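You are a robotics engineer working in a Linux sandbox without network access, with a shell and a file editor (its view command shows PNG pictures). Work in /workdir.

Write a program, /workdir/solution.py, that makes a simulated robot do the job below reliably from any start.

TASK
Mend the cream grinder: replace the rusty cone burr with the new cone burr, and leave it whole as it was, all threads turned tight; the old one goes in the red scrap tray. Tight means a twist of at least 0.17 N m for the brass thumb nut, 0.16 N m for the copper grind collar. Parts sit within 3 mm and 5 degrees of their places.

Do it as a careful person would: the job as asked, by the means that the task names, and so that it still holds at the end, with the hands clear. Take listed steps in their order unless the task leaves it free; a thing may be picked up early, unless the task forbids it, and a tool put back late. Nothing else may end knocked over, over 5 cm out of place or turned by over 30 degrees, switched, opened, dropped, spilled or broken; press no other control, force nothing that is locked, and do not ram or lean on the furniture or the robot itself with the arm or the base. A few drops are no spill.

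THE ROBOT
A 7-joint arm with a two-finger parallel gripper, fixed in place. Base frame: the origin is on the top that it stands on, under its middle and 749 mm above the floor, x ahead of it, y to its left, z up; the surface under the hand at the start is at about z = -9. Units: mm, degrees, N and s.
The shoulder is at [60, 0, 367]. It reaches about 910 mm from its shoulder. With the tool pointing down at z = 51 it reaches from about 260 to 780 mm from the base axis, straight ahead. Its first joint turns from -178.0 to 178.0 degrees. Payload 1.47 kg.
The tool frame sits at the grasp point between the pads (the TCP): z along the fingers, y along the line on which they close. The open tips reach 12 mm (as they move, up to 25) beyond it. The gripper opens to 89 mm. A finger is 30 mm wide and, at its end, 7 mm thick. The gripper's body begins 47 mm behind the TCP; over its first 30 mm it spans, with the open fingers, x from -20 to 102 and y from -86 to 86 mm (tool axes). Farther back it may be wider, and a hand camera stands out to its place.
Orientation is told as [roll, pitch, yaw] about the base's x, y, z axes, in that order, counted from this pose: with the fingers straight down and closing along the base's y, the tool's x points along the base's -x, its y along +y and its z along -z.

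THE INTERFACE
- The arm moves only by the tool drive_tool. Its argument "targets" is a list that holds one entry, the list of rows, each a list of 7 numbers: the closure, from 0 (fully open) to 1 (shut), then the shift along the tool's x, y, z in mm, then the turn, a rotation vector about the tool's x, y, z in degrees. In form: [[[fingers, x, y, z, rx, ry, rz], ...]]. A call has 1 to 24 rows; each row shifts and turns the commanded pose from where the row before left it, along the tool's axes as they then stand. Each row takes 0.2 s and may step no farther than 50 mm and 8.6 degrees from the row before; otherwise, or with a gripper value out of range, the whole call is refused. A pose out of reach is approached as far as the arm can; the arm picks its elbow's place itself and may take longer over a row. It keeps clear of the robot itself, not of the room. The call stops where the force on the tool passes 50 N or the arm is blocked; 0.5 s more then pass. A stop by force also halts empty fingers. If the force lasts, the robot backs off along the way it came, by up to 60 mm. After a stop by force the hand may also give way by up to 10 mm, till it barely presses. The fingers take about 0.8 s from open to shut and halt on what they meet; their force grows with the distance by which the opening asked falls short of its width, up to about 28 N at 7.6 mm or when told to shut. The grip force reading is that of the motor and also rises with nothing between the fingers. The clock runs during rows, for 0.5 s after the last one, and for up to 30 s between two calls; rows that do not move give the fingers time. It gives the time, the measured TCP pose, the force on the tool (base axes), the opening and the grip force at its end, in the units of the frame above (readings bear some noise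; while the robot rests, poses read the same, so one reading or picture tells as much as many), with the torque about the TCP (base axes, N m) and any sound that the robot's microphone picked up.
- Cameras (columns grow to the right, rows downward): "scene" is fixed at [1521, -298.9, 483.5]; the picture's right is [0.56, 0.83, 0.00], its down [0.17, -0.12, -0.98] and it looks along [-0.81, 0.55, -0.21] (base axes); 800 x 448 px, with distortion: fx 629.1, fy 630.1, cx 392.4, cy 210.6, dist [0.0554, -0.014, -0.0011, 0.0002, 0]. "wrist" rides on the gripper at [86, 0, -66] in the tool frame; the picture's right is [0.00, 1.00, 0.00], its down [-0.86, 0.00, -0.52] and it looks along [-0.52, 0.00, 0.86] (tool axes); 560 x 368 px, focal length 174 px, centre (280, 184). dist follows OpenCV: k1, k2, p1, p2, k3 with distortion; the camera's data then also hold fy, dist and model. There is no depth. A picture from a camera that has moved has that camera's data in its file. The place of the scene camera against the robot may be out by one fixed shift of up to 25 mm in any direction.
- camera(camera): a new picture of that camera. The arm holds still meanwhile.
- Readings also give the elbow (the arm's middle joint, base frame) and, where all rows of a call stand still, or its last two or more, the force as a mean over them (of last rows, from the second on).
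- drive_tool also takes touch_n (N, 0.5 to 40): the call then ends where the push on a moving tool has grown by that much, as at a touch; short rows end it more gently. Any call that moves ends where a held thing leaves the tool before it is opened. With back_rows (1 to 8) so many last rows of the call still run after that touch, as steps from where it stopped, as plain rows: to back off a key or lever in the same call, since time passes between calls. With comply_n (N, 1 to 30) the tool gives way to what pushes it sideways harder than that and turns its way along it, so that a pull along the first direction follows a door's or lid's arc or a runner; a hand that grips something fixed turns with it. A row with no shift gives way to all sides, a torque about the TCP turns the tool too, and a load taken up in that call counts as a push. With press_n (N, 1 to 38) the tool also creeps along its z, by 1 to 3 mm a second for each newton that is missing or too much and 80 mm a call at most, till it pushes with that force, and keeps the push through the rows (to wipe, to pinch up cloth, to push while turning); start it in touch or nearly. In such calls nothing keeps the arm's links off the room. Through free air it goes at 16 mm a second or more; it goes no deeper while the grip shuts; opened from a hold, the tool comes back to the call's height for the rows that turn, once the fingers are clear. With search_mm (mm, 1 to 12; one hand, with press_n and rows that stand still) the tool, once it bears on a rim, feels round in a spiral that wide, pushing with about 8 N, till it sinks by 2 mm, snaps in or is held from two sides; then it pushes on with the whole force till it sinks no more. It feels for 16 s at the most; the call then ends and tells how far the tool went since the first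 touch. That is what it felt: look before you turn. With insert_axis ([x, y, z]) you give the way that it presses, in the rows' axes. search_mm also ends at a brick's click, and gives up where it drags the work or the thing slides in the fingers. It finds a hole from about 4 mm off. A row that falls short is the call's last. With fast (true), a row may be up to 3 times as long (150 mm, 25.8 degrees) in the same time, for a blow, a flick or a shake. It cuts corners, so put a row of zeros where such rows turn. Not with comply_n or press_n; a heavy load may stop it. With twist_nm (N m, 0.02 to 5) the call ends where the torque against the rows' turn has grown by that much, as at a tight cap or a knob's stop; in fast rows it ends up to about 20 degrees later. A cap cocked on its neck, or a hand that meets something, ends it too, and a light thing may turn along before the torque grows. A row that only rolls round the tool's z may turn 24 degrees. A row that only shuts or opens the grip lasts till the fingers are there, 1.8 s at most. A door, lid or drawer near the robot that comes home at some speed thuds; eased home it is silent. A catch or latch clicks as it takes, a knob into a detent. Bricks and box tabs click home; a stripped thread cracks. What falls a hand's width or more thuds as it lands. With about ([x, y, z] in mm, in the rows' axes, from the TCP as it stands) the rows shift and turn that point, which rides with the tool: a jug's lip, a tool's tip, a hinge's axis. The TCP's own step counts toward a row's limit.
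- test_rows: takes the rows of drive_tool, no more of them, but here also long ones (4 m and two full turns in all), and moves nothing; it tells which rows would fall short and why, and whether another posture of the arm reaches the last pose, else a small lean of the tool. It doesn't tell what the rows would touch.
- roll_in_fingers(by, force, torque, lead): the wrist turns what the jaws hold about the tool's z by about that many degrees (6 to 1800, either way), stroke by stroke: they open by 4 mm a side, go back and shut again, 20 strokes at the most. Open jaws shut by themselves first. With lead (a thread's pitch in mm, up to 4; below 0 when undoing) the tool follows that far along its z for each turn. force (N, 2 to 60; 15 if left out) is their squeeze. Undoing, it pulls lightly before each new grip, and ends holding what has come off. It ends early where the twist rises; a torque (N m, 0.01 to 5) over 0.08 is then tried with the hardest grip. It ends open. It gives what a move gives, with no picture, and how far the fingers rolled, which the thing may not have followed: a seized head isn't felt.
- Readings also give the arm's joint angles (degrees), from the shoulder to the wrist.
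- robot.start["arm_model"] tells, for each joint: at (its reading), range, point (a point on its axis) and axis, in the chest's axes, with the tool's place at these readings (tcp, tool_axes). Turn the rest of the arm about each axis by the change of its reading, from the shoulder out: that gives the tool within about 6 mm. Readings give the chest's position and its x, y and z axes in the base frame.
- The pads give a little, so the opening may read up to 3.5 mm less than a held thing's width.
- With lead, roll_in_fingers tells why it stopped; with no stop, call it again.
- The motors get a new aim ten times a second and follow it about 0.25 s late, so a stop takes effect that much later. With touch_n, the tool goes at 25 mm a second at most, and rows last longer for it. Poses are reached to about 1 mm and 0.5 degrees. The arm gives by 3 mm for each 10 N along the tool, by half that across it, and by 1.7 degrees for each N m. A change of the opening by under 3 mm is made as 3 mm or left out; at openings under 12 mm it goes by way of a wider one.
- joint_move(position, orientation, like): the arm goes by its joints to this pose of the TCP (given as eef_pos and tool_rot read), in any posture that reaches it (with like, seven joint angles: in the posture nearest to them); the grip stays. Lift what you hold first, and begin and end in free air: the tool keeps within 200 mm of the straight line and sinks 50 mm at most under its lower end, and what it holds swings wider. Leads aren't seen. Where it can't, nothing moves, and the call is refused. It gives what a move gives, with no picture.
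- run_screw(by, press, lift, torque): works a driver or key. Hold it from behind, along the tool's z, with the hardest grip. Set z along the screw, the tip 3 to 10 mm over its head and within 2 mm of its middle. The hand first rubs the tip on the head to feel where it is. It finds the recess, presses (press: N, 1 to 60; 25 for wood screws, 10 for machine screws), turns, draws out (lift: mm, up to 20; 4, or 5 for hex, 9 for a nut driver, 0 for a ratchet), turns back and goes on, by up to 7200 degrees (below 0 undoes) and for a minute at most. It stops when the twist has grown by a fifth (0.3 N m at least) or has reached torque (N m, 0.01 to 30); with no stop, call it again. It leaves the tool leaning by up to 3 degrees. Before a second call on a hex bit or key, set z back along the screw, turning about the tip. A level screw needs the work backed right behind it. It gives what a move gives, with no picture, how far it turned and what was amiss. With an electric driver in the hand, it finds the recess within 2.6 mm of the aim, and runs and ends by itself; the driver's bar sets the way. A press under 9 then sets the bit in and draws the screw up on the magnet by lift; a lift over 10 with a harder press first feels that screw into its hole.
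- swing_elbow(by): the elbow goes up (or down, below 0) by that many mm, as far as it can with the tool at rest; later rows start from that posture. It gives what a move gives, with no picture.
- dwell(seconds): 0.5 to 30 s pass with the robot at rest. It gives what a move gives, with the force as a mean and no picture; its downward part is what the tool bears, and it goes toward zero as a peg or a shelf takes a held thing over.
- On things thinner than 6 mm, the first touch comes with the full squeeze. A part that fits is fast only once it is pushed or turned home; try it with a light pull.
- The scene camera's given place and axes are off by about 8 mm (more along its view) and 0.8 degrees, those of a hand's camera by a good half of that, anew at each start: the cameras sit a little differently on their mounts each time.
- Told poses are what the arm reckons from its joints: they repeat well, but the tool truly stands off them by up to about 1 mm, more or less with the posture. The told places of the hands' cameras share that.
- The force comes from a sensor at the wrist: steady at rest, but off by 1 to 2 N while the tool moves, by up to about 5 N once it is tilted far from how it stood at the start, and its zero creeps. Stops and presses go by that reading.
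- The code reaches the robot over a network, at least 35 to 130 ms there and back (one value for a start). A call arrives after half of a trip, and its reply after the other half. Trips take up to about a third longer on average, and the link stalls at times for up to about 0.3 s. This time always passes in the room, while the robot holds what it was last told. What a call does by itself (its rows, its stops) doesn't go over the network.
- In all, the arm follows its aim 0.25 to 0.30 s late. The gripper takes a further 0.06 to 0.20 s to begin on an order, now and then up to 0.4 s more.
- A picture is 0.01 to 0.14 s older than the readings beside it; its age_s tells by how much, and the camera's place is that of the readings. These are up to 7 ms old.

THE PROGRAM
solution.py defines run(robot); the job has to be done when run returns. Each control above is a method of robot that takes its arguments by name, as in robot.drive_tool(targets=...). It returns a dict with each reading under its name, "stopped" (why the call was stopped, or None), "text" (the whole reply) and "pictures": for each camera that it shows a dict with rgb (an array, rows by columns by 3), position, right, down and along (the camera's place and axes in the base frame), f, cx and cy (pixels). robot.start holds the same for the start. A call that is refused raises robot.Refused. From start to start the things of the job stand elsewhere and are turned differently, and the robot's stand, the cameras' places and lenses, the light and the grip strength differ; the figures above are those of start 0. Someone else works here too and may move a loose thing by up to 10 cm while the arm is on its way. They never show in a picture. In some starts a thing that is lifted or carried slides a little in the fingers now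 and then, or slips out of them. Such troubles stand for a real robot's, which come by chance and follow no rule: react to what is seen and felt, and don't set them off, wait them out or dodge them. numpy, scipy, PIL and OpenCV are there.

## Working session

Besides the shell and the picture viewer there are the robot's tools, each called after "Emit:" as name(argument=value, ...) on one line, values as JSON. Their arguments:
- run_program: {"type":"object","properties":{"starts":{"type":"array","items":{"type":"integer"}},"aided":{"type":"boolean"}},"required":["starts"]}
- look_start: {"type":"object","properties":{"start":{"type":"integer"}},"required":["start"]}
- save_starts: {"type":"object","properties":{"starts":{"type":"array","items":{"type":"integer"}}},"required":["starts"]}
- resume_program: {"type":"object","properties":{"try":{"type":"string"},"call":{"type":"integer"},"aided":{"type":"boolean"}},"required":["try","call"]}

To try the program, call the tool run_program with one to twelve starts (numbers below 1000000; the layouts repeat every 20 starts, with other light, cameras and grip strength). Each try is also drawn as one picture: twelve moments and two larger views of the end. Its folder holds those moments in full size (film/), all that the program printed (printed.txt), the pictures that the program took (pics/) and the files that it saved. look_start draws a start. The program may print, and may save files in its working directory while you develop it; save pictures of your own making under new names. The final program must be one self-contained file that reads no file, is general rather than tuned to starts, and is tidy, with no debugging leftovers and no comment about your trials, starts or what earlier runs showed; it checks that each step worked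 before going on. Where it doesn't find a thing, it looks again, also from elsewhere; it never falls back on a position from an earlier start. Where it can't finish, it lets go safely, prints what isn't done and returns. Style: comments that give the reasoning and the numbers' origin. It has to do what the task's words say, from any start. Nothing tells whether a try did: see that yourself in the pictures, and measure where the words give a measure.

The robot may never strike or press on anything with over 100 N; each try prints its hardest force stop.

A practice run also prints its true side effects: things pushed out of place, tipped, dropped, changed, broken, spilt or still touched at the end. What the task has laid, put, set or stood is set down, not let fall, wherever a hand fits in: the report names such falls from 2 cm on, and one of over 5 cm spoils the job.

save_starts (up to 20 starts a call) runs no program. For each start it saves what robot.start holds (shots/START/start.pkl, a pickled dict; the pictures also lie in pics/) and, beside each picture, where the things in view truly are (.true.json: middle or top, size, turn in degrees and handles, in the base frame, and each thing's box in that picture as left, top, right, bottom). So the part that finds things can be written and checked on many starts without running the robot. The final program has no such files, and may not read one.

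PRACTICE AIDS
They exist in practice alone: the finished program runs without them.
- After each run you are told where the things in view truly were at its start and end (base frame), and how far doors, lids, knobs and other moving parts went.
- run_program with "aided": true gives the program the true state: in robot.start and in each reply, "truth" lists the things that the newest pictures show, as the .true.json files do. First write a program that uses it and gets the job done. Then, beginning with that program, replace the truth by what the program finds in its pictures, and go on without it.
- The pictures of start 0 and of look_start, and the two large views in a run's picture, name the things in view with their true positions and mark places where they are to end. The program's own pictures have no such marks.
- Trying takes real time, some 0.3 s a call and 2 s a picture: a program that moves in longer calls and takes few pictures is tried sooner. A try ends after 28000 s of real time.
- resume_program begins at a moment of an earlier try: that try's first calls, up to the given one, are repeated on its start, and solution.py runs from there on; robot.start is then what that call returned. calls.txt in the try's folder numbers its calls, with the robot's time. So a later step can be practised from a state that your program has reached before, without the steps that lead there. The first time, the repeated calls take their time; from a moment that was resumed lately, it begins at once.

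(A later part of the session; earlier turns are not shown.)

```bash
cd /workdir; cat dev/src/30_things.py
```

```text
# ---------------------------------------------------------------- the parts and the table

@dataclass
class Colour:
    """Ranges of hue, saturation and brightness, taken against the grey of the table.

    Dividing by the table's colour removes the camera's cast and the light's strength.
    """
    hue: tuple = (-180, 180)
    saturation: tuple = (0, 1)
    brightness: tuple = (0, 99)

    def fits(self, rgb, grey):
        hsv = cv2.cvtColor((rgb / grey).astype(np.float32).reshape(-1, 1, 3), cv2.COLOR_RGB2HSV)
        hsv[..., 0] = wrap(hsv[..., 0])
        low, high = np.transpose([self.hue, self.saturation, self.brightness])
        return ((hsv >= low) & (hsv <= high)).all(-1).reshape(rgb.shape[:-1]).astype(np.float32)


TABLE_GREY = Colour(saturation=(0, 0.16), brightness=(0.55, 1.4))  # from shadow to sheen
DARK = Colour(saturation=(0, 0.6), brightness=(0, 0.68))


@dataclass(eq=False)
class Part:
    name: str
    shape: Shape
    colour: Colour
    seat: float   # height of its foot over the table when it is in the grinder
    width: float  # where the fingers take it
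    tips: float   # height of the fingertips over its foot when they do
    steady: float = 30.0      # a tilt from which it safely drops back onto its foot
    lying: tuple = (90, 180)  # tilts at which it comes to rest if it falls over
    give: float = 4.0         # how much less than its width the opening may read in a full grip
    pitch: float = 0.0        # of its thread, if it has one,
    thread: float = 0.0       # the length of that thread,
    tight: float = 0.0        # and the twist that the task asks for

    @cached_property
    def holds(self):
        """Ways for it to sit between the pads, as (cost, slant, pose in the tool's frame, width)."""
        shape, found = self.shape, []
        widest = shape.corners[shape.corners[:, 0] > shape.radius - 0.1, 1].mean()
        usual = (self.tips + shape.height) / 2 + 1
        for extra, height, width in ((0, usual, self.width), (40, widest, 2 * shape.radius)):
            tip = tip_reach(width)
            pad = lattice(np.linspace(-15, 15, 11), [width / 2 + 1.5], tip - np.arange(0, 40, 3))
            for slant in range(-180, 180, 5):
                axis = rot(EY * slant) @ -UP
                for off_middle, depth in ((0, 12), (0, 6), (5, 6), (-5, 6), (9.5, 5.5), (-9.5, 5.5)):
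                    pose = Pose([off_middle, 0, tip - depth] - height * axis, axis)
                    if not shape.contains((pad - pose.foot) @ pose.frame()).any():  # nothing wider is in the way
                        found.append((extra + abs(off_middle) - depth, slant, pose, width))
        return found


BURR_SHAPE = Shape([[(4.2, 0), (15, 0), (15, 3), (10, 19), (10, 30), (4.2, 30)]],
                   [(15, 0), (10.2, 30), (4.3, 30), (4.2, 0)])
LID = Part("bellows lid",
           Shape([[(0, 0), (21, 0), (21, 6.6), (29, 6.6), (29, 13), (27.1, 16), (9, 16), (9, 27), (7.5, 29), (0, 29)]],
                 [(21, 0), (29, 6.6), (29, 13), (27.1, 16), (9, 27)]),
           Colour((20, 115), (0.07, 0.55), (0.8, 9)), seat=240, width=18, tips=18, steady=55, lying=(144,))
BELLOWS = Part("bellows",
               Shape([[(21.8, 0), (25.3, 0), (25.3, 8), (29, 8), (29, 42), (21.8, 42)]],
                     [(21.8, 0), (25.3, 0), (29, 8), (29, 42), (21.8, 42)]),
               DARK, seat=205, width=58, tips=21, give=30)
HOPPER = Part("dosing hopper",
              Shape([[(14.5, 0), (18, 0), (18, 9), (21, 9), (29, 20), (29, 45), (25.6, 45), (25.6, 23), (14.5, 10)]],
                    [(14.5, 0), (18, 0), (28.7, 20), (29, 45), (25.6, 45), (25.6, 23), (14.5, 10)]),
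              Colour(saturation=(0, 0.4)), seat=168, width=58, tips=22, steady=20)
COLLAR = Part("copper grind collar",
              Shape([[(26, 0), (29.3, 0), (29.3, 33), (28.7, 34), (20.4, 34), (19, 32), (19, 23), (26, 23)]],
                    [(26, 0), (29.3, 0), (28.7, 34), (20.4, 34), (19.1, 31.7)]),
              Colour((5, 42), (0.42, 1)), seat=143, width=59, tips=12, steady=40, pitch=2, thread=6, tight=0.16)
RING = Part("ring burr",
            Shape([[(17, 0), (21.5, 0), (21.5, 22), (13.5, 22), (13.5, 14)]],
                  [(17, 0), (21.5, 0), (21.5, 22), (13.5, 22)]),
            DARK, seat=144, width=43, tips=11.5, steady=40)
NUT = Part("brass thumb nut",
           Shape([[(3.3, 0), (11.7, 0), (11.7, 12.4), (3.3, 12.9)]],
                 [(3.3, 0), (11.7, 0.3), (11.6, 12.4), (3.3, 12.9)]),
           Colour((30, 75), (0.25, 1)), seat=172, width=23.5, tips=2, steady=40, lying=(90,),
           pitch=1, thread=6.2, tight=0.17)
RUSTY = Part("rusty cone burr", BURR_SHAPE, Colour((5, 42), (0.42, 1), (0, 1.1)),
             seat=142, width=20, tips=19, lying=(100, 180))
NEW = Part("new cone burr", BURR_SHAPE, Colour(brightness=(0.45, 99)),
           seat=142, width=20, tips=19, lying=(100, 180))
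COVERING = (NUT, RING, COLLAR, HOPPER, BELLOWS, LID)  # what goes on after the cone burr, in order

# What stays on the grinder's top plate: the threaded neck, and the shaft on its hub.
NECK = Shape([[(16.8, 0), (26, 0), (26, 9.4), (25.6, 10), (23, 10), (23, 2), (16.8, 2)],
              [(0, 0), (4, 0), (4, 29), (3, 30), (3, 40), (0, 40)]],
             [(12.1, 0), (16.8, 2), (23, 10), (25.6, 10), (3, 39.6)])
PLATE_TOP, NECK_TOP = 142.0, 152.0  # of the grinder's body and of its neck, over the table
TAB_TOP = 7.0  # of the ring burr's tabs, over its foot
TRAY_SIZE, TRAY_RIM, TRAY_FLOOR = (140, 110), 25.0, 4.0
CARD_SIZE, CARD_TOP = (100, 80), 12.0
BASE_SIZE, BASE_AHEAD = (116, 162), 19.0  # the grinder's base, whose middle is ahead of the axis
RED = Colour((-15, 15), (0.55, 1), (0.5, 9))


def rectangle(size, height, middle=(0, 0)):
    """A level panel: its middle and its two half sides."""
    return np.array([(*middle, height), (size[0] / 2, 0, 0), (0, size[1] / 2, 0)], float)


# The leaflet is a sheet, 420 mm wide and 265 mm high, that leans back from its lower edge.
LEAFLET_PANEL = np.array([(0, 76, 136), (210, 0, 0), (0, 76, 129)], float)

# Colour, panel, first step of the search, and the least score that counts as found.
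PANELS = {"tray": (RED, rectangle(TRAY_SIZE, TRAY_RIM), 12, 0.55),
          "card": (Colour((24, 48), (0.35, 0.72), (0.8, 9)), rectangle(CARD_SIZE, CARD_TOP), 12, 0.55),
          "leaflet": (Colour(saturation=(0, 0.33), brightness=(1.25, 9)), LEAFLET_PANEL, 24, 0.4)}


def table_colour(views):
    """The table's grey: the bulk of the nearly colourless things under a high camera."""
    found = []
    for view in views:
        points = at_height(view.eye, 0) + lattice(np.arange(-360, 361, 12), np.arange(-360, 361, 12), [0])
        rgb = view.colours(points[view.sees(points)])
        found.append(rgb[(rgb.min(1) > 0.62 * rgb.max(1)) & (rgb.max(1) > 90) & (rgb[:, 0] > 0.97 * rgb[:, 1])])
    return np.median(np.vstack(found), 0)


def colour_share(part, pose, views, grey):
    """How much of what should be the part shows its colour."""
    rims = part.shape.surface(pose)
    points = rims + 0.25 * (pose.at(part.shape.height / 2) - rims)
    rgb = np.vstack([view.colours(points)[view.sees(points)] for view in views])
    return float(part.colour.fits(rgb, grey).mean()) if len(rgb) else 0.0


def search_part(part, views, grey, spots, tilts=(0,), around=()):
    """Poses in which the part may rest on one of `spots`, best first, as (score, pose)."""
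    shape, guesses = part.shape, []
    radii, rises = shape.corners[:, 0], shape.corners[:, 1] - shape.height / 2
    tiles = np.unique(np.floor(spots / [50, 50, 25]), axis=0, return_inverse=True)[1].ravel()
    for tile in np.unique(tiles):  # within a tile the outline is much the same
        members = spots[tiles == tile]
        centre = members.mean(0)
        for tilt in np.radians(tilts):
            lift = (radii * np.sin(tilt) - rises * np.cos(tilt)).max()
            for yaw in np.linspace(0, 360, int(20 * np.sin(tilt)) + 1, endpoint=False):
                axis = np.sin(tilt) * compass(yaw) + np.cos(tilt) * UP
                pose = Pose(centre + lift * UP - shape.height / 2 * axis, axis)
                scores = shape.agreement(pose, views, members - centre, 1.0, around)
                pose = Pose(pose.foot + members[scores.argmax()] - centre, axis)
                guesses.append((scores.max() * min(1, 0.3 + colour_share(part, pose, views, grey)), pose))
    found = []
    for _, pose in sorted(guesses, key=lambda guess: -guess[0])[:10]:
        pose = shape.refine(pose, views, np.diag([3, 3, 1.5]), 5 * pose.frame().T[:2], around, (3, 2, 1.5))
        score = shape.agreement(pose, views, around=around)[0]
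        found.append((score * min(1, 0.4 + colour_share(part, pose, views, grey)), pose))
    return sorted(found, key=lambda result: -result[0])


def place_panel(views, maps, panel, spots, margin, half_turn=False):
    """Where a rectangle is that `maps` mark inside its border but not outside: (score, origin, yaw)."""
    ticks = np.linspace(-0.85, 0.85, 6)
    border = np.vstack([lattice(ticks, [-1, 1]), lattice([-1, 1], ticks)])
    fields = [np.dstack([marks * view.open, view.open]) for view, marks in zip(views, maps)]

    def marked(origins, yaw, outset):
        points = panel[0] + border @ (panel[1:] + outset * unit(panel[1:]))
        points = origins[:, None] + points @ rot(UP * yaw).T
        total = sum(sample(field, view.project(points)) for view, field in zip(views, fields)).sum(1)
        return total[:, 0] / np.maximum(total[:, 1], 0.7 * len(border))

    yaws, turn = np.arange(0, 180 if half_turn else 360, 10.0), 10.0
    for _ in range(4):
        scores = np.array([marked(spots, yaw, -margin) - marked(spots, yaw, margin) for yaw in yaws])
        rows, columns = np.nonzero(scores > scores.max() - 0.01)
        middle = len(rows) // 2
        score, origin, yaw = scores.max(), spots[columns[middle]], yaws[rows[middle]]
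        steps = np.linspace(-1, 1, 7)
        if len(spots) > 1:
            spots = origin + margin * lattice(steps, steps, [0])
        yaws, turn, margin = yaw + turn * steps, turn / 2, max(margin / 2, 4)
    return score, origin, yaw


class Bench:
    """What is where: the table, the things on it, the grinder and its parts."""

    CELL = 6.0

    def __init__(self, views, axis):
        self.z = axis[2]  # of the table's top
        self.grey = table_colour(views)
        self.axis = axis  # where the grinder's axis meets the table
        self.yaw = self.grinder_yaw(views)
        self.fitted = [RUSTY, *COVERING]
        self.loose = {}   # part: pose, for those that lie about
        self.lost = {}    # part: where it last was, for those that have to be looked for
        self.panels = {}  # name: (origin, yaw), for tray, card and leaflet
        ticks = np.arange(-700, 701, self.CELL)
        self.cells = (axis + lattice(ticks, ticks, [0])).reshape(len(ticks), len(ticks), 3)
        self.views = []
        self.take_in(views)

    def grinder_yaw(self, views):
        not_table = [1 - TABLE_GREY.fits(view.rgb, self.grey) for view in views]
        return place_panel(views, not_table, rectangle(BASE_SIZE, 8, (0, -BASE_AHEAD)), self.axis[None], 10)[2]

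    def refine_yaw(self, view):
        """The straight edges of the top plate give the grinder's turn to half a degree."""
        yaws = self.yaw + np.arange(-25, 25, 0.25)
        outward = compass(yaws[:, None] + np.arange(0, 360, 90))[:, None, :, None]
        along = np.cross(UP, outward)
        edges = outward * np.arange(41, 52, 0.3)[:, None, None, None] + along * np.linspace(-40, 40, 27)[:, None]
        scores = view.follows(self.axis + PLATE_TOP * UP + edges, along).mean(-1).max(1).mean(1)
        if scores.max() > 0.5:
            self.yaw = yaws[scores.argmax()]

    def find_panel(self, name, views):
        """Note where the tray, the card or the leaflet is. False if these views do not show it."""
        colour, panel, margin, least = PANELS[name]
        maps = [ndimage.grey_closing(colour.fits(view.rgb, self.grey), 7) for view in views]  # fills in print
        stride = int(margin / self.CELL)
        spots = self.cells[::stride, ::stride].reshape(-1, 3)
        spots = spots[sum(sample(marks, view.project(spots)) for view, marks in zip(views, maps)) > 0.5]
        if len(spots) < 2:
            return False
        score, origin, yaw = place_panel(views, maps, panel, spots, margin, name != "leaflet")
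        if score > least:
            self.panels[name] = origin, yaw
        return score > least

    def take_in(self, views):
        """Map the bare table, and look for the panels that are still missing."""
        self.views += views
        bare = sum(view.sees(self.cells) * TABLE_GREY.fits(view.colours(self.cells), self.grey)
                   for view in self.views)
        patches = ndimage.label(ndimage.binary_opening(bare > 0))[0]
        self.bare = patches == np.bincount(patches[patches > 0]).argmax()
        outline = cv2.convexHull(np.argwhere(self.bare)[:, ::-1].astype(np.int32))
        self.table_top = cv2.fillConvexPoly(np.zeros(self.bare.shape, np.uint8), outline, 1) > 0
        for name in PANELS:
            if name not in self.panels:
                self.find_panel(name, self.views)

    def lookup(self, grid, x, y):
        first = self.cells[0, 0]
        return sample(grid.astype(np.float32), np.stack([y - first[1], x - first[0]], -1) / self.CELL)

    def seat(self, part):
        return Pose.upright(self.axis + part.seat * UP)

    def comes_next(self, part):
        return len(self.fitted) == (COVERING.index(part) + 1 if part in COVERING else 0)

    def lose(self, part, near):
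        self.forget(part)
        self.lost[part] = near

    def forget(self, part):
        self.loose.pop(part, None)
        self.lost.pop(part, None)
        if part in self.fitted:
            self.fitted.remove(part)

    def note(self, part, pose):
        """Record where a part has been seen, which may be back on the grinder."""
        self.forget(part)
        rise = pose.foot[2] - self.seat(part).foot[2]
        if level_distance(pose.foot, self.axis) < 3 and pose.tilt < 8 and -3 < rise < part.thread + 3:
            self.fitted.append(part)
        else:
            self.loose[part] = pose

    def stack(self):
        """The neck and the parts that are now on it, as one shape standing on the top plate."""
        pieces = [(NECK, 0)] + [(part.shape, part.seat - PLATE_TOP) for part in self.fitted]
        shape = Shape([profile + [0, rise] for piece, rise in pieces for profile in piece.profiles],
                      np.vstack([piece.rims + [0, rise] for piece, rise in pieces]))
        return shape, Pose.upright(self.axis + PLATE_TOP * UP)

    def stack_top(self):
        return self.z + max([PLATE_TOP + NECK.height] + [part.seat + part.shape.height for part in self.fitted])

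    def heights(self, without=None):
        heights, z = HeightMap(self.z), self.z
        heights.add_box((0, 40), 0, (280, 340), 105)  # the robot's own plate,
        heights.add_post(SHOULDER, 70, 430)           # its column
        heights.add_post((-100, 170), 45, 2000)       # and its mast
        heights.add_box(self.axis - BASE_AHEAD * compass(self.yaw + 90), self.yaw, BASE_SIZE, z + 14)
        heights.add_box(self.axis - 30 * compass(self.yaw + 90), self.yaw, (36, 90), z + 125)  # the spout
        heights.add_box(self.axis, self.yaw, (98, 98), z + PLATE_TOP)
        heights.add_post(self.axis, NECK.radius, z + NECK_TOP)
        heights.add_post(self.axis, 3, z + PLATE_TOP + NECK.height)
        for part in self.fitted:
            heights.add_post(self.axis, part.width / 2 if part is not LID else 29, z + part.seat + part.shape.height)
        if "tray" in self.panels:
            u, v = heights.local(*self.panels["tray"])
            outside = np.maximum(abs(u) - TRAY_SIZE[0] / 2, abs(v) - TRAY_SIZE[1] / 2)
            heights.add(outside < 3, z + np.where(outside > -10, TRAY_RIM, TRAY_FLOOR))
        if "card" in self.panels:
            heights.add_box(*self.panels["card"], CARD_SIZE, z + CARD_TOP)
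            heights.add_post(self.panels["card"][0], 5, z + 2 * CARD_TOP)  # its peg
        if "leaflet" in self.panels:
            u, v = heights.local(*self.panels["leaflet"])
            heights.add((abs(u) < 212) & (abs(v - 97) < 99), z + np.minimum(267, 10 + 1.7 * v))
        # What else covers the table is cloth; past the table's edge there may be a counter.
        known = ndimage.binary_dilation(heights.top > z + 1, iterations=4)
        covered = (self.lookup(self.bare, heights.x, heights.y) < 0.5) & ~known
        covered = cv2.morphologyEx(covered.astype(np.uint8), cv2.MORPH_OPEN, np.ones((15, 15), np.uint8)) > 0
        heights.add(ndimage.binary_dilation(covered, iterations=3), z + 70)
        heights.add(self.lookup(ndimage.binary_dilation(self.table_top, iterations=8), heights.x, heights.y) < 0.5,
                    z + 200)
        for part, pose in self.loose.items():
            if part is not without:
                points, middle = part.shape.surface(pose), pose.at(part.shape.height / 2)
                heights.add_post(middle, level_distance(points, middle).max(), points[:, 2].max())
        return heights

    def free_spots(self, room, elbow_room, near, without=None):
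        """Bare places in easy reach, `room` from anything and `elbow_room` from what is tall, nearest first."""
        heights = self.heights(without)
        tops = heights.lookup(heights.top, self.cells) - self.z
        good = ndimage.distance_transform_edt(self.bare & (tops < 1)) * self.CELL > room
        good &= ndimage.distance_transform_edt(tops < 80) * self.CELL > elbow_room
        good &= abs(level_distance(self.cells, SHOULDER) - 470) < 150
        spots, spaced = self.cells[good], []
        while len(spots):
            spaced.append(spots[level_distance(spots, near).argmin()])
            spots = spots[level_distance(spots, spaced[-1]) > 50]
        return spaced
```

```bash
cd /workdir; cat dev/src/40_look.py; cat dev/data.py; cat dev/lg.py
```

```text
# ---------------------------------------------------------------- looking and getting about

# Least agreement of outline and picture that counts as seeing a thing. The real
# thing scores 0.45 to 0.9, chance edges seldom as much as 0.3.
GRINDER_SCORE, PART_SCORE = 0.33, 0.32


class Lookout:
    """Carries the hand camera about and keeps the picture of the bench up to date."""

    OVERHEAD = 395.0  # a height for the TCP that clears everything on the table

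    def __init__(self, robot):
        self.robot, self.arm = robot, Arm(robot)
        self.mount = np.zeros(6)
        self.bench = None
        self.held, self.in_hand = None, None  # the part in the fingers and its pose in the tool's frame

    def look(self):
        return View(self.robot.camera(camera="wrist")["pictures"]["wrist"], self.mount, self.arm)

    def hull(self, opening):
        points = hand_points(opening)
        return points if self.held is None else np.vstack([points, self.held.shape.surface(self.in_hand)])

    def planner(self, without=None):
        return Planner(self.arm, self.bench.heights(without))

    def held_pose(self):
        return self.in_hand.carried_by(self.arm.p, self.arm.axes)

    def check_hold(self):
        """If the fingers have lost their part, note where, and say so."""
        part = self.held
        if part and ("left the tool" in (self.arm.stopped or "") or self.arm.opening < part.width - part.give - 3):
            self.bench.lose(part, self.arm.p)
            self.held = None
            raise Trouble(f"the {part.name} slipped out of the fingers")

    def travel(self, poses, opening=None, margin=8.0):
        """Go to the first of these poses that has a clear way. False if none has."""
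        planner = self.planner()
        hull = self.hull(max(opening or 0, self.arm.opening))
        berth = 22 if self.held else 14  # a carried part may slide down the fingers
        for p, axes in poses:
            way = planner.allows(p, axes, hull, margin) and planner.route(p, axes, hull, berth)
            if way:
                if opening is not None:
                    self.arm.set_opening(opening)
                arrived = self.arm.through(way, rest=1)
                self.check_hold()
                if not arrived:
                    raise Trouble("the arm was stopped on its way")
                self.arm.settle()
                return True
        return False

    def look_at(self, point, distance, side):
        """A view of a point from about `distance` beyond the TCP, with the camera on that side of it."""
        choices = [(further + 1.5 * abs(lean) + 0.7 * abs(aside), further, aside, lean)
                   for further in (0, 30, 60, 100, 150) for aside in (0, -20, 20, -45, 45)
                   for lean in (0, 12, 24, 36, -12, -24) if abs(side + aside) <= 140]
        poses = []
        for _, further, aside, lean in sorted(choices):
            axes = hand(azimuth(point) + side + aside, outward_lean(point, lean))
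            poses.append((point - axes @ [15, 0, distance + further], axes))
        return self.look() if self.travel(poses, None if self.held else FULL_OPENING, margin=15) else None

    def look_round(self, point, distance):
        """Views of a point from three sides."""
        sides = np.array([-115, 0, 115]) * (1 if self.arm.wound > 0 else -1)
        return [view for view in (self.look_at(point, distance, side) for side in sides) if view]

    def spot_lid(self, views):
        """The likeliest place of the grinder's lid in uncalibrated views, as (score, pose)."""
        grey = table_colour(views)
        spots = lattice(np.arange(-700, 820, 4), np.arange(-760, 760, 4), [LID.seat - 5])
        spots = spots[abs(level_distance(spots, SHOULDER) - 480) < 260]
        found = [(0.0, None)]
        for view in views:
            tan = view.sees(spots + 16 * UP) & (LID.colour.fits(view.colours(spots + 16 * UP), grey) > 0)
            found += search_part(LID, [view], grey, spots[tan])[:1]
        return max(found, key=lambda result: result[0])

    def turn_overhead(self, point):
        """Three views from high over a point, which between them show the whole table."""
        side = -120 if self.arm.q[6] > 0 else 120
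        self.arm.swing_to(at_height(point, self.OVERHEAD), hand(azimuth(point) + side))
        views = [self.look()]
        for _ in range(2):
            self.arm.roll(side, rest=1)
            views.append(self.look())
        return views

    def find_grinder(self):
        """Get above the grinder. The rough pose of its lid, and the views from there."""
        score, lid = self.spot_lid([View(self.robot.start["pictures"]["wrist"], arm=self.arm)])
        vantages = [SHOULDER + 420 * compass(toward) for toward in (azimuth(self.arm.p), 20, -50, 90)]
        for _ in range(8):
            if score < 0.36 and not vantages:
                break
            above = lid.foot if score >= 0.36 else vantages.pop(0)
            views = self.turn_overhead(above)
            score, lid = self.spot_lid(views)
            if score > 0.55 and level_distance(lid.foot, above) < 50:
                return calibrate(LID.shape, lid, 6.0, views)[1], views
        raise Trouble("the grinder is nowhere to be seen")

    def survey(self):
        """Find the grinder, calibrate the hand camera on its lid, and map the table."""
        arm = self.arm
        lid, views = self.find_grinder()
        # The camera tells heights only roughly, so the shut fingers feel for the lid's knob.
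        knob = lid.at(LID.shape.height + tip_reach(0))
        arm.set_opening(0)
        arm.through([(at_height(knob, self.OVERHEAD), arm.aim_axes), (knob + 22 * UP, arm.aim_axes)], rest=5)
        if arm.move(knob - 25 * UP, pace=2, touch_n=2.5):
            raise Trouble("the grinder's lid is not where it was seen")
        lid = Pose.upright(at_height(lid.foot, arm.p[2] - tip_reach(0) - LID.shape.height))
        arm.move(arm.aim + 25 * UP)
        arm.set_opening(FULL_OPENING)
        way_round = -np.sign(arm.wound)
        for side, offset in ((120, (0, 0, 60)), (40, (30, 35, 65)), (-40, (70, -20, 65)), (-120, (0, 0, 60))):
            axes = hand(azimuth(lid.foot) + side * way_round)
            arm.move(lid.foot - axes @ offset, axes, rest=4)
            views.append(self.look())
        mount, lid = calibrate(LID.shape, lid, 0.05, views)
        if min(LID.shape.agreement(lid, [view])[0] for view in views) < 0.4:
            raise Trouble("the grinder moved while it was being measured")
        self.mount, self.bench = mount, Bench(views, lid.foot - LID.seat * UP)
        self.find_panels()

    def find_panels(self):
        """Look from high over each side of the grinder for the tray, the card and the leaflet."""
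        bench = self.bench
        for toward in (0, 180, 90, -90):
            if len(bench.panels) < len(PANELS):
                bench.take_in(self.look_round(bench.axis + 220 * compass(bench.yaw + toward), 300))
        if "tray" not in bench.panels:
            raise Trouble("the scrap tray is nowhere to be seen")

    def fit_upright(self, shape, pose, views, radius):
        """The best upright pose within `radius` of the given one, and its score."""
        step = max(1.0, radius / 45)
        steps = np.arange(-radius, radius + 0.1, step)
        shifts = lattice(steps, steps, [0])
        pose = Pose.upright(pose.foot + shifts[shape.agreement(pose, views, shifts, 0.4 + 0.3 * step).argmax()])
        pose = shape.refine(pose, views, [2 * EX, 2 * EY, 0.1 * UP], reaches=(1.5, 1.25))
        return pose, shape.agreement(pose, views)[0]

    def sight_grinder(self, view):
        """Measure the grinder's axis afresh. False if the grinder is not where or as it should be."""
        bench = self.bench
        if self.held:
            view.mask(self.held.shape.surface(self.held_pose()))
        pose, score = self.fit_upright(*bench.stack(), [view], 5)
        if score < GRINDER_SCORE:
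            return False
        # Single sightings scatter by half a millimetre, so small changes are averaged.
        change = at_height(pose.foot, bench.z) - bench.axis
        bench.axis = bench.axis + change * (0.6 if np.linalg.norm(change) < 1.2 else 1)
        bench.refine_yaw(view)
        return True

    def follow_grinder(self):
        """Look for the grinder about its last place, since someone may have moved it."""
        bench = self.bench
        shape, pose = bench.stack()
        for radius in (135, 12):
            views = self.look_round(pose.at(shape.height), 110)
            pose, score = self.fit_upright(shape, pose, views, radius)
        if score < GRINDER_SCORE:
            raise Trouble("the grinder is not as it was left")
        bench.axis = at_height(pose.foot, bench.z)
        bench.yaw = bench.grinder_yaw(views)

    def resting_places(self, part, views, near, radius):
        """Scored poses of the part, on whatever it may rest on about a point."""
        bench = self.bench
        heights = bench.heights(without=part)
        steps = np.arange(-radius, radius + 0.1, 3.0)
        spots = at_height(near, 0) + lattice(steps, steps, [0])
        spots[:, 2] = heights.lookup(heights.widened(4), spots)
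        lowest = heights.lookup(ndimage.minimum_filter(heights.top, 7), spots)
        # A part that leans has its lower end below the step that it leans on.
        leaning = np.column_stack([spots[:, :2], lowest])[spots[:, 2] - lowest > 4]

        def promising(places):
            middles = places + part.shape.height / 2 * UP
            busy = [sample(view.busyness(part.shape.radius, near), view.project(middles)) + ~view.sees(middles)
                    for view in views]
            return places[(np.min(busy, 0) > 0.07) & (np.min(busy, 0) < 1) & (places[:, 2] < bench.z + 260)]

        found = search_part(part, views, bench.grey, promising(np.vstack([spots, leaning])), (0, *part.lying))
        slanted = search_part(part, views, bench.grey, promising(leaning[leaning[:, 2] < bench.z + 15]), (30, 60))
        found += [(0.88 * score, pose) for score, pose in slanted]
        if bench.comes_next(part) and level_distance(near, bench.axis) < radius + 10:
            steps = np.arange(-12, 13, 2)
            perches = bench.axis + lattice(steps, steps, np.arange(part.seat, bench.stack_top() - bench.z + 3, 3))
            found += search_part(part, views, bench.grey, perches, (0, 20), [bench.stack()])
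        return sorted(found, key=lambda result: -result[0])

    def examine(self, part, near):
        """Look closely from three sides and note the part's pose. False if it is not there."""
        views = self.look_round(near, 55 + part.shape.radius)
        found = self.resting_places(part, views, near, 24) if len(views) > 1 else []
        if found and found[0][0] > PART_SCORE:
            self.bench.note(part, found[0][1])
        else:
            self.bench.lose(part, near)
        return part not in self.bench.lost

    def find(self, part):
        """Search for a lost part, first about where it last was and then further afield."""
        bench, near, tried = self.bench, self.bench.lost[part], []
        for place in [near] + [near + 230 * compass(toward) for toward in range(0, 360, 60)]:
            if bench.lookup(bench.table_top, *place[:2]) < 0.5:
                continue
            place = at_height(place, bench.z)
            views = self.look_round(place, 185)
            for score, pose in self.resting_places(part, views, place, 150)[:6] if views else []:
                middle = pose.at(part.shape.height / 2)
                if score > 0.75 * PART_SCORE and all(np.linalg.norm(middle - other) > 20 for other in tried):
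                    tried.append(middle)
                    if self.examine(part, middle):
                        return
        bench.lose(part, near)
        raise Trouble(f"the {part.name} is nowhere to be seen")


import glob,pickle,types,numpy as np,cv2
from PIL import Image
import core
def rundir(i):
    return sorted(glob.glob(f'/workdir/runs/0[01][019]_start{i}'))[-1]
def load(f): return pickle.load(open(f,'rb'))
def pics(i,tag): return [load(f) for f in sorted(glob.glob(rundir(i)+f'/p*_{tag}.pkl'))]
def view(P,mount=np.zeros(6)):
    return core.View(P,mount,types.SimpleNamespace(p=np.array(P['p']),axes=P['R'],opening=P['opening']))
def crop(v,c,half,zoom,pts=(),label='',mask=False):
    c=np.rint(v.project(np.array(c,float))).astype(int); im=v.rgb*(0.6+0.4*v.open[...,None]) if mask else v.rgb
    im=np.pad(im.astype(np.uint8),((400,400),(400,400),(0,0))); c=np.clip(c,-200,[760,560])
    im=im[c[1]+400-half:c[1]+400+half,c[0]+400-half:c[0]+400+half]
    im=cv2.resize(im,None,fx=zoom,fy=zoom,interpolation=cv2.INTER_CUBIC)
    for P,col in zip(pts,[(0,255,0),(255,0,255),(0,128,255),(255,255,0)]):
        for u in (v.project(P)-c+half+0.5)*zoom-0.5: cv2.circle(im,tuple(np.rint(u).astype(int).tolist()),0 if zoom<5 else 1,col,-1)
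    if label: cv2.putText(im,label,(3,14),0,0.45,(0,0,0),3); cv2.putText(im,label,(3,14),0,0.45,(255,255,0),1)
    return im
def grid(ims,c,out='/workdir/v/s.png'):
    ims=list(ims)
    while len(ims)%c: ims.append(ims[0]*0)
    Image.fromarray(np.vstack([np.hstack(ims[i:i+c]) for i in range(0,len(ims),c)])).save(out)
np.set_printoptions(precision=2,suppress=True,linewidth=200)
PARTS={p.name:p for p in (core.LID,core.BELLOWS,core.HOPPER,core.COLLAR,core.RING,core.NUT,core.RUSTY,core.NEW)}
def rp(run,pat): return [load(f) for f in sorted(glob.glob(sorted(glob.glob(f'/workdir/runs/*{run}'))[-1]+f'/p{pat}.pkl'))]
def pn(run,n): return rp(run,f'{n:03d}_*')[0]
def V(P): return view(P,P['mount'])
def bench_of(P):
    b=core.Bench.__new__(core.Bench); B=P['bench']; b.axis=B['axis']; b.z=b.axis[2]; b.yaw=B['yaw']; b.grey=B['grey']; b.fitted=[PARTS[n] for n in B['fitted']]
    b.loose={PARTS[n]:core.Pose(*v) for n,v in B['loose'].items()}; b.panels=B['panels']; return b
def held_of(P): return PARTS[P['held']],core.Pose(*P['in_hand']).carried_by(P['p'],P['R'])
def job_at(run,n):
    """A Mender in the state of picture n of a run."""
    d=sorted(glob.glob(f'/workdir/runs/*{run}'))[-1]; P=pn(run,n); j=core.Mender(types.SimpleNamespace(start=load(d+'/start.pkl'))); j.mount=P['mount']
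    S=rp(run,'*turn_overhead')[-3:]+rp(run,'*survey'); b=bench_of(P); j.bench=core.Bench([view(Q,j.mount) for Q in S],b.axis)
    for k in ('fitted','loose','panels','yaw'): setattr(j.bench,k,getattr(b,k))
    put(j,P['p'],P['R']); j.arm.opening=P['opening']
    if P['held']: j.held=PARTS[P['held']]; j.in_hand=core.Pose(*P['in_hand'])
    return j
def put(j,p,R): a=j.arm; a.p=a.aim=p; a.axes=a.aim_axes=R; a.q=a.chain.elbow_up(p,R)
def hmap(j,half=140):
    H=j.bench.heights(); c=((j.bench.axis[:2]+1200)/4).astype(int)
    return cv2.applyColorMap(np.sqrt(np.clip(H.top-j.bench.z,0,255)*255).astype(np.uint8)[c[1]-half:c[1]+half,c[0]-half:c[0]+half],cv2.COLORMAP_JET)[::-1,:,::-1]
#!/usr/bin/env python3
# compact log viewer: lg.py run from_regex [to_regex] [-n nth] [-q]
import sys,re,glob
a=sys.argv[1:]; nth=1; q='-q' in a
if q: a.remove('-q')
if '-n' in a: k=a.index('-n'); nth=int(a[k+1]); del a[k:k+2]
L=open(sorted(glob.glob(f'/workdir/runs/*{a[0]}'))[-1]+'/log.txt').read().split('\n')
i=[k for k,l in enumerate(L) if re.search(a[1],l)][nth-1 if nth>0 else nth]
for k in range(i,len(L)):
    l=L[k]
    if k>i and len(a)>2 and (a[2].isdigit() and k-i>int(a[2]) or not a[2].isdigit() and re.search(a[2],l)): break
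    if q and re.match(r'\s*#\d+ t',l) and not re.search('row|hear|sound',l): continue
    if re.search('>regrip|>make_handy',l): continue
    l=re.sub(r'-0\.0+\b','0',l.strip()).replace('.0 ',' ').replace('.0]',']').replace('.00','').replace(' t0.0@0','').replace('touch_n','tn').replace(' rz0','').replace(' rz-0','').replace('.0,',',').replace('1r d[0 0 0] ','')
    l=re.sub(r' l-?0(\.[0-3])?,-?0(\.[0-3])?\)',')',l); l=re.sub(r'=fit_upright S P\([^)]*\)','=fit',l); l=re.sub(r' \d+r d',' d',l)
    print(l[:230])
```

```bash
cd /workdir; grep -n '!!\|^>' runs/014_start4/log.txt; dev/lg.py 014_start4 '^>fit bellows' 70
```

```text
1:>survey
28:>make_handy new
66:>take_off lid
88:>take_off bellows
110:>take_off hopper
132:>take_off collar
183:>take_off ring
206:>take_off nut
281: !!park Trouble('the brass thumb nut slipped out of the fingers')
282:>take_off nut
300:>scrap rusty
332:>fit new
336: !!take_loose Trouble('the arm was stopped on its way')
337:>fit new
382:>fit nut
490:>fit ring
521:>fit collar
584:>fit hopper
612:>fit bellows
640:  !!coax Trouble('the bellows slipped out of the fingers')
641:>fit bellows
693:  !!find Trouble('the bellows is nowhere to be seen')
694:>fit bellows
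746:  !!find Trouble('the bellows is nowhere to be seen')
747:>fit bellows
799:  !!find Trouble('the bellows is nowhere to be seen')
>fit bellows
>take_loose bellows
#370 t760 d[14.8 -172.9 184] rz-20 | [413.4 360.8 62.3] H(45.6) F [0.1 0.1 0.2] T0.01 o82.1
#371 pic 61 take_loose
=fit_upright -> (P([413.1 360.5 -6.4]), 0.87)
>grip bellows P([413.1 360.5 -6.3])
#372 t762 d[-0.3 0.1 19.2] tn=6 | [413.4 360 43.2] H(45.6) F [0.6 0 0.3] T0 o82.1
#373 t763 d[0.2 -0.5 5] tn=5 | [413.4 360.2 38.4] H(45.6) F [0.4 0.2 0] T0 o82.1
#374 t765 | [413.2 361 40] H(45.6) F [0.5 -0.1 1.5] T0 o40.5
=shut_on P([0 0 44.7] t180.0@0) None
#375 t766 d[0 0 -25] | [412.7 360 62.8] H(45.6) F [0.5 0.3 -0.2] T0 o40.5  true[412, 361, 38] tilt0
>insert bellows
>offer bellows
#376 t769 d[-81.1 160.8 -213] rz20 | [446.3 184.7 276.5] H(25.5) F [0.4 -0.1 -0.1] T0 o40.5  true[446, 185, 251] tilt0
#377 pic 62 offer
=sight_held P([-0.6 0.3 47.3] t179.7@0) 0.64
=fit_upright -> (P([496.5 208.6 135.7]), 0.70)
=sight_grinder True [496.2 208.6 -6.4] 322
#378 t771 d[55.3 -0.2 0] | [496.8 208.8 275.3] H(25.5) F [0.5 0.1 -0.3] T0 o40.5  true[496, 210, 250] tilt0
#379 t772 d[0 0 17.4] tn=4 | [496.6 208.8 258.5] H(25.5) F [0.5 0 -0.1] T0.01 o40.5  true[496, 210, 233] tilt0
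#380 t775 d[0.2 -0.3 22] tn=3 | [511.7 207.4 277.8] H(24.3 l5.7,-1.4) F [15.4 -4.1 13.9] T0.09 o70.5 row 11: touch true[481, 263, 209] tilt145
#381 pic 63 insert
=sight_held P([-0.6 0.3 47.3] t179.7@0) 0.05
>coax bellows 0
#382 t776 d[0 0 0] press_n=5 | [496.6 209.1 238.8] H(25.4) F [0.6 -0.1 0.2] T0 o0  heard: thud, thud, thud true[973, 13, 23] tilt90
#383 t782 d[0.1 -0.1 37.2] tn=3 | [496.7 209.3 200.6] H(25.4) F [0.1 0.3 0.1] T0.01 o0  heard: thud, thud, thud true[3732, -2264, -717] tilt90
#384 t783 d[0 0 7.8] tn=3 | [496.6 209.3 192.9] H(25.4) F [0.2 0.1 0.5] T0 o0  true[3732, -2264, -717] tilt90
!!coax Trouble('the bellows slipped out of the fingers')
>fit bellows
>find bellows
#385 t789 d[-4.1 -86.9 11.1] rz135 | [568.1 255.9 157.2] H(-109.2 l-10.3,21.6) F [-0.5 -0.9 1.2] T-0.03 o88.7
#386 pic 64 find
#387 t794 d[60.8 44.3 -0.4] rz-135 | [552 236.1 166.8] H(25.6 l-10.2,21.5) F [-0.8 -0.8 1.4] T-0.03 o88.7
#388 pic 65 find
#389 t799 d[-59.1 44.5 -1.8] rz-135 | [578.1 236.2 159.4] H(160.5 l-10.1,21.5) F [-0.1 -0.5 1.5] T-0.02 o88.7
#390 pic 66 find
=resting_places bellows -> ((0.21, P([559 107.6 18.8] t83.1@-33)), (0.15, P([561.9 113.1 18.8] t84.5@-33)), (0.13, P([545.8 66 22.6] t89.9@3)), (0.12, P([584.3 73.9 23] t94.7@142)) ..30) 15s
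#391 t816 d[-149.8 41 -51] rz28 | [737.3 198.4 179.1] H(132.7) F [0.3 0.1 0.3] T0 o88.7
#392 pic 67 find
#393 t820 d[1.4 -21.3 0.2] rz115 | [712.3 205.3 179.7] H(17.5) F [0.4 0.1 0.3] T0 o88.7
#394 pic 68 find
#395 t824 d[1.5 -21 0.4] rz115 | [728.9 223.7 179.8] H(-97.8) F [0.3 0.2 0.1] T0 o88.7
#396 pic 69 find
=resting_places bellows -> ((0.20, P([667.4 181.1 22.2] t88.9@59)), (0.18, P([714.3 207.1 22.5] t66.5@-114)), (0.18, P([557 77 25.2] t90.8@-21)), (0.17, P([704.7 211.5 23.1] t66.7@-114)) ..20) 23s
#397 t849 d[-200.8 119.5 0.5] rz-19 | [608.2 423.6 178.9] H(-78.6) F [0.6 -0.1 0.4] T0 o88.7
#398 pic 70 find
#399 t853 d[1.6 21.2 0.1] rz-115 | [598.8 399.2 179] H(36.9) F [0.2 0 0.7] T0 o88.7
#400 pic 71 find
#401 t857 d[1.5 21.3 0.1] rz-115 | [624.7 401 178.9] H(151.5) F [0.1 0.1 0.1] T0.01 o88.7
#402 pic 72 find
=resting_places bellows -> ((0.13, P([694.9 278.1 13] t55.1@-98)), (0.12, P([692.9 497.3 183.3] t86.5@169)), (0.12, P([700.7 388 54.2] t93.3@73)), (0.12, P([702.4 387.9 53.8] t92.5@71)) ..20) 32s
#403 t889 d[214.2 -83.6 0.1] rz-15 | [395.5 404.4 178.5] H(167) F [0.3 0.2 0.1] T0.01 o88.7    q[5, 32, 49, 112, -32, 49, -94]
#404 pic 73 find
#405 t893 d[1.6 -20.8 0] rz115 | [372.6 396.8 179.2] H(51.9) F [0.3 0.1 -0.1] T0 o88.7
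#406 pic 74 find
#407 t897 d[1.3 -21 0.2] rz115 | [375.2 421.6 178.9] H(-63.3) F [0.4 -0.1 0.4] T0 o88.7
#408 pic 75 find
=resting_places bellows -> ((0.19, P([499.1 301.2 167] t89.6@-124)), (0.10, P([408.6 503.6 21.6] t88.8@-170)), (0.10, P([240.3 542.9 16.5] t58.5@119)), (0.09, P([345.6 285 22] t85.6@171)) ..20) 19s
#409 t918 d[134.9 184.9 0.1] rz6 | [260.8 223.5 178.3] H(-69.7) F [0.2 0.1 0.2] T0 o88.7
#410 pic 76 find
#411 t922 d[1.7 20.9 -0.1] rz-115 | [256.1 198.1 178.2] H(45.5) F [0.5 0.1 0.4] T0 o88.7
#412 pic 77 find
#413 t926 d[1.5 21 -0.1] rz-115 | [281.1 204.7 178.5] H(160.5) F [0 0 0.3] T0 o88.7
#414 pic 78 find
=resting_places bellows -> ((0.11, P([254.1 226.7 22.9] t90.8@-100)), (0.10, P([208.6 302.2 19.1] t87.4@170)), (0.10, P([269.2 218.2 23.6] t89.1@-100)), (0.10, P([235.9 272.6 23.3] t90.8@-100)) ..20) 19s
#415 t947 d[-217.8 -99.6 -0.1] rz44 | [387.6 -4.5 178.2] H(116.4) F [0.4 0.6 0.2] T-0.01 o88.7    q[50, -18, -54, 156, -24, 37, -99]
#416 pic 79 find
#417 t951 d[1.9 -20.9 -0.1] rz115 | [366.4 10 178.6] H(1.7) F [0.4 0.2 0.3] T0 o88.7
#418 pic 80 find
```

```bash
cd /workdir; for s in 0 1 3 5 9; do echo "== $s"; dev/lg.py 014_start$s '^>fit bellows' '^>fit lid' | grep -v 'pic\|^>\|=fit_up'; done; grep -n '^380\|^ *380' -A3 runs/014_start4/calls.txt | cut -c1-600
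```

```text
== 0
#503 t1173 d[-140.6 -87.4 184] rz-13 | [260.6 275.4 59.4] H(54.1) F [0.5 0.2 -0.3] T-0.02 o81.7
#505 t1174 d[-0.1 0.4 19.2] tn=6 | [260.7 275.3 40.1] H(54.1) F [0.5 -0.2 -0.1] T-0.02 o81.7
#506 t1176 d[0.2 0.5 5] tn=5 | [261.2 275.4 35.4] H(54.1) F [0.6 -0.1 -0.1] T-0.02 o81.7
#507 t1178 | [260.9 275.1 36.5] H(54.1) F [0.6 -0.2 2] T-0.02 o39.6
=shut_on P([-0.2 0 44.7] t180.0@0) None
#508 t1179 d[0 0 -25] | [260.7 274.4 60] H(54.1) F [0.6 0 -0.6] T-0.02 o39.2  true[261, 275, 36] tilt0
#509 t1181 d[82.3 86.3 -213.1] rz13 | [380.7 279.9 273.2] H(41) F [0.7 0.2 -0.4] T-0.02 o39.2  true[381, 280, 249] tilt0
=sight_held P([-1.6 -0.3 46.2] t179.4@0) 0.72
=sight_grinder True [420.5 315.1 -9.3] 13.08
#511 t1182 d[55.2 0.2 0] | [421.7 315.5 273] H(41) F [0.9 0 -0.5] T-0.02 o39.2  true[422, 316, 249] tilt0
#512 t1184 d[0 0 18.4] tn=4 | [421.8 315.8 255] H(41) F [0.8 0 -0.4] T-0.01 o39.2  true[422, 316, 231] tilt0
#513 t1186 d[0.2 0 22] tn=3 | [422.4 315.7 241.4] H(41) F [0.5 0 0.2] T-0.03 o39.2 row 11: touch true[423, 316, 217] tilt0
#514 t1188 | [422.3 315.8 241.4] H(41) F [0.6 0 -0.2] T-0.02 o82.1
#515 t1189 d[0 0 -36.3] | [421.7 315.7 278.2] H(41) F [0.7 -0.2 -0.5] T-0.02 o82.1
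=sight_grinder True [421.1 315.1 -9.3] 12.83
=sits_right True 0.84 [0.1 -0.2 -0.6] 0.23
== 1
#396 t840 d[33.4 -171.8 184.3] rz-18 | [304.9 513.7 63.5] H(64.6) F [0.1 0.2 0.1] T-0.02 o82.5
#398 t842 d[0.5 0.2 19.1] tn=6 | [304.4 514.9 45.1] H(64.6) F [0.3 0.2 0.2] T-0.02 o82.5
#399 t843 d[-0.1 1 5] tn=5 | [306.2 513.6 39.9] H(64.6) F [0.4 0.2 0.1] T-0.02 o82.5
#400 t845 | [306.4 514.6 41.5] H(64.7) F [0 0.4 1.5] T-0.01 o41.5
=shut_on P([0.3 0 44.7] t179.9@0) None
#401 t846 d[0 0 -25] | [306.3 514 64.7] H(64.6) F [0.3 0.3 -0.4] T-0.03 o40.5  true[306, 514, 39] tilt0
#402 t849 d[-98.7 157.7 -213.2] rz18 | [385.6 346.4 277.6] H(46.9) F [0.4 0.4 -0.2] T-0.02 o40.5  true[386, 346, 252] tilt0
=sight_held P([-1.2 0 47.7] t179.3@-0) 0.80
=sight_grinder True [423.2 386.4 -4.8] 14.17
#404 t850 d[55.6 0 0] | [423.7 387.2 277.7] H(47) F [0.1 0.1 -0.1] T-0.02 o40.5  true[423, 387, 252] tilt0
#405 t852 d[0 0 16.8] tn=4 | [424 387.4 260.8] H(46.9) F [0.4 0.3 0.1] T-0.03 o40.5  true[424, 387, 235] tilt0
#406 t855 d[-0.1 0.1 22] tn=3 | [424.4 387.6 247] H(46.9) F [0.2 0.1 0.8] T-0.03 o40.5 row 11: touch true[424, 387, 221] tilt0
#407 t856 | [424.4 387.6 246.9] H(46.9) F [0.2 0.2 0.4] T-0.02 o82.0
#408 t857 d[0 0 -35.2] | [423.7 387.4 282.4] H(46.9) F [0.1 0.2 -0.1] T-0.03 o82.0
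=sight_grinder True [423.7 386.9 -4.8] 14.17
=sits_right True 0.86 [0 -0.1 -1] 0.25
== 3
#344 t664 d[-143.8 116.2 184] rz14 | [381.2 281.1 62.3] H(41.1) F [0.4 0.3 -0.8] T-0.01 o82.5
#346 t668 d[-6.1 -10.9 -116.2] rz115 | [376.6 295.6 178.3] H(-73.9) F [0.3 0.4 -1] T-0.01 o88.8
#348 t672 d[1.5 21.1 -0.2] rz-115 | [369.7 271.1 178.2] H(41.3) F [0.5 0.2 -1] T-0.01 o88.8
#350 t676 d[1.3 21 -0.2] rz-115 | [394.8 274.4 178.4] H(156.2) F [0.2 0.3 -0.9] T-0.02 o88.8
=resting_places bellows -> ((0.84, P([396.4 204.6 -6.8] t0.4@176)), (0.55, P([396 204.1 41.6] t178.4@73)), (0.52, P([396.1 203.1 39.7] t177.4@82)), (0.39, P([399.1 202.3 35.6] t179.0@85)) ..20) 23s
#352 t701 d[-48.2 -63.6 80.3] rz10 | [408.2 195.5 97.7] H(146.2) F [0.6 0.2 -1.2] T-0.02 o88.8
#354 t705 d[1.7 -20.8 -0.2] rz115 | [383.7 196.8 97.6] H(31.4) F [0.7 0.4 -1] T-0.02 o88.8    q[78, 18, -42, 146, 32, 23, -23]
#356 t709 d[1.3 -21 -0.2] rz115 | [394.5 220 97.6] H(-83.7) F [0.6 0.3 -1.1] T-0.02 o88.8    q[98, 33, -59, 139, 54, 35, 78]
=resting_places bellows -> ((0.79, P([396.4 204.3 -6.7] t0.2@161)), (0.36, P([396.3 204.4 35.6] t179.9@2)), (0.31, P([400.3 204.7 35.5] t178.0@-147)), (0.27, P([396 200.3 35.1] t177.2@144)) ..10)
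#358 t715 d[7.8 10.3 35.9] rz-115 | [396.1 204.7 61.6] H(31.2) F [0.4 0.3 -1.2] T-0.02 o81.8
#360 t717 d[-0.4 -0.1 19.1] tn=6 | [395.8 204.4 42.5] H(31.1) F [0.7 0.2 -1.1] T-0.02 o81.8
#361 t718 d[0 0.2 5] tn=5 | [396.3 204.7 37.1] H(31.2) F [0.8 -0.1 -1.2] T-0.02 o81.8
#362 t720 | [396.5 205 38.8] H(31.1) F [0.5 -0.2 1.1] T-0.03 o40.3
=shut_on P([-0.5 0 43.8] t179.9@180) None
#363 t721 d[0 0 -25] | [395.6 204.7 62.1] H(31.1) F [0.7 0.2 -1.7] T-0.02 o40.3  true[395, 204, 37] tilt0
#364 t724 d[114 -190.9 -213] rz-24 | [354.1 420.4 275.1] H(54.8) F [0.8 0.3 -1.7] T-0.02 o40.3  true[354, 420, 251] tilt0  q[94, 14, -42, 112, 11, 57, -8]
=sight_held P([-2 0 47] t179.6@-0) 0.81
=sight_grinder True [385.4 464.4 -6.3] 21.50
#366 t725 d[56 0.2 0] | [387.2 465.9 275.2] H(55.1) F [0.5 0.3 -1.6] T-0.01 o40.3  true[387, 465, 251] tilt0
#367 t727 d[0 0 16.7] tn=4 | [387.1 466 258.7] H(55.2) F [0.5 0.3 -1.4] T-0.02 o40.3  true[387, 465, 234] tilt0
#368 t730 d[-0.3 -0.5 22] tn=3 | [386.6 465.9 244] H(55.2) F [0.3 -0.1 -0.8] T-0.02 o40.3 row 12: touch true[387, 465, 220] tilt0
=sight_held P([-1.7 -0.2 46.6] t179.9@-0) 0.68
#370 t732 | [386.6 465.9 244] H(55.2) F [0.5 0.2 -1.1] T-0.01 o81.5
#371 t733 d[0 0 -36.7] | [386.8 466 280.8] H(55.1) F [0.5 0.3 -1.1] T-0.02 o81.5
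=sight_grinder True [385.7 465 -6.3] 21.50
=sits_right True 0.87 [0 0 -1.1] 0.10
== 5
#347 t696 d[-73.1 150.3 184] rz24 | [389.8 43.4 63] H(7.3) F [0.2 0 0.2] T-0.02 o82.0
#349 t698 d[0.5 0.1 19.3] tn=6 | [391.3 43.8 43.7] H(7.3) F [0.2 -0.1 0.3] T-0.02 o82.0
#350 t699 d[-0.8 0.8 5] tn=5 | [390 42.4 39.1] H(7.3) F [0.2 0 0.2] T-0.02 o82.0
#351 t701 | [390.6 42.7 40.4] H(7.3) F [-0.6 0 3.4] T-0.03 o41.2
=shut_on P([0.7 0 45] t180.0@180) None
#352 t702 d[0 0 -25] | [389.7 42.5 63] H(7.3) F [0 -0.2 -0.6] T-0.02 o40.8  true[390, 42, 37] tilt0
#353 t705 d[6.2 -143.8 -213.7] rz-24 | [353.3 180.8 277.1] H(31.4) F [0.2 -0.3 -0.1] T-0.02 o40.8  true[354, 181, 251] tilt0
=sight_held P([-1 -0.3 47.9] t179.5@-0) 0.74
=sight_grinder True [399.5 208.9 -5.9] 258.08
#355 t706 d[54.9 0.2 0] | [401 209.2 277.1] H(31.5) F [0.3 -0.2 -0.2] T-0.02 o40.8  true[401, 210, 251] tilt0
#356 t708 d[0 0 17] tn=4 | [400.9 209.2 259.8] H(31.5) F [0 -0.1 -0.3] T-0.02 o40.8  true[401, 209, 234] tilt0
#357 t710 d[-0.3 -0.2 22] tn=3 | [401.1 209.6 245.9] H(31.5) F [0.1 -0.1 0.5] T-0.02 o40.8 row 11: touch true[402, 210, 220] tilt0
#358 t712 | [401.2 209.6 245.9] H(31.5) F [0.2 -0.1 0.2] T-0.01 o82.4
#359 t713 d[0 0 -35.2] | [400.6 209.1 281] H(31.4) F [0.1 -0.1 0] T-0.02 o82.4
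=sight_grinder True [401.1 209.4 -5.9] 257.83
=sits_right True 0.77 [-0.3 -0.1 -0.7] 0.23
== 9
#344 t699 d[96.3 -149.1 184.1] rz-15 | [523.7 401.5 63.6] H(40.8) F [-0.1 0.1 0] T0 o81.6
#346 t700 d[-0.2 -0.4 19] tn=6 | [522.9 401.6 44.9] H(40.8) F [-0.1 0.1 -0.2] T0 o81.6
#347 t702 d[-0.2 0.2 5] tn=5 | [523.1 400.3 40.3] H(40.8) F [-0.1 0.1 0] T0 o81.6
#348 t704 | [523 401.3 42.6] H(40.8) F [-0.7 -0.4 2.3] T-0.01 o40.8
=shut_on P([0.5 0 44.9] t180.0@0) None
#349 t705 d[0 0 -25] | [522.9 400.5 65] H(40.8) F [-0.2 0.2 -0.6] T0 o40.8  true[523, 401, 39] tilt0
#350 t708 d[-156.7 135.2 -213.4] rz15 | [472.6 200.8 277.4] H(26.1) F [-0.2 0.2 -0.6] T0 o40.8  true[473, 201, 251] tilt1
=sight_held P([-1.3 -0.7 48.5] t179.1@0) 0.77
=sight_grinder True [521 224.8 -4.7] 334.42
#352 t710 d[55.3 0.6 0] | [522.4 224.9 278.5] H(26.2) F [0.1 0 -0.7] T-0.01 o40.8  true[522, 225, 252] tilt0
#353 t711 d[0 0 16.2] tn=4 | [522.5 225.3 261.8] H(26.2) F [-0.3 0 -0.6] T0 o40.8  true[523, 226, 235] tilt0
#354 t714 d[-0.3 0.5 22] tn=3 | [522.5 225 247.8] H(26.2) F [-0.4 -0.1 0.5] T0 o40.8 row 11: touch true[523, 226, 221] tilt0
#355 t715 | [522.4 225 247.7] H(26.2) F [-0.2 0 0] T0 o81.6
#356 t717 d[0 0 -34.5] | [522.5 225.4 282.5] H(26.2) F [-0.1 0.2 -0.1] T-0.01 o81.6
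=sight_grinder True [522.3 225.3 -4.7] 334.92
=sits_right True 0.81 [-0.5 -0.2 -1.1] 0.09
380:380 774.9 s drive_tool
381-381 775.0 s camera
382-382 776.2 s drive_tool
383-383 781.6 s drive_tool
```

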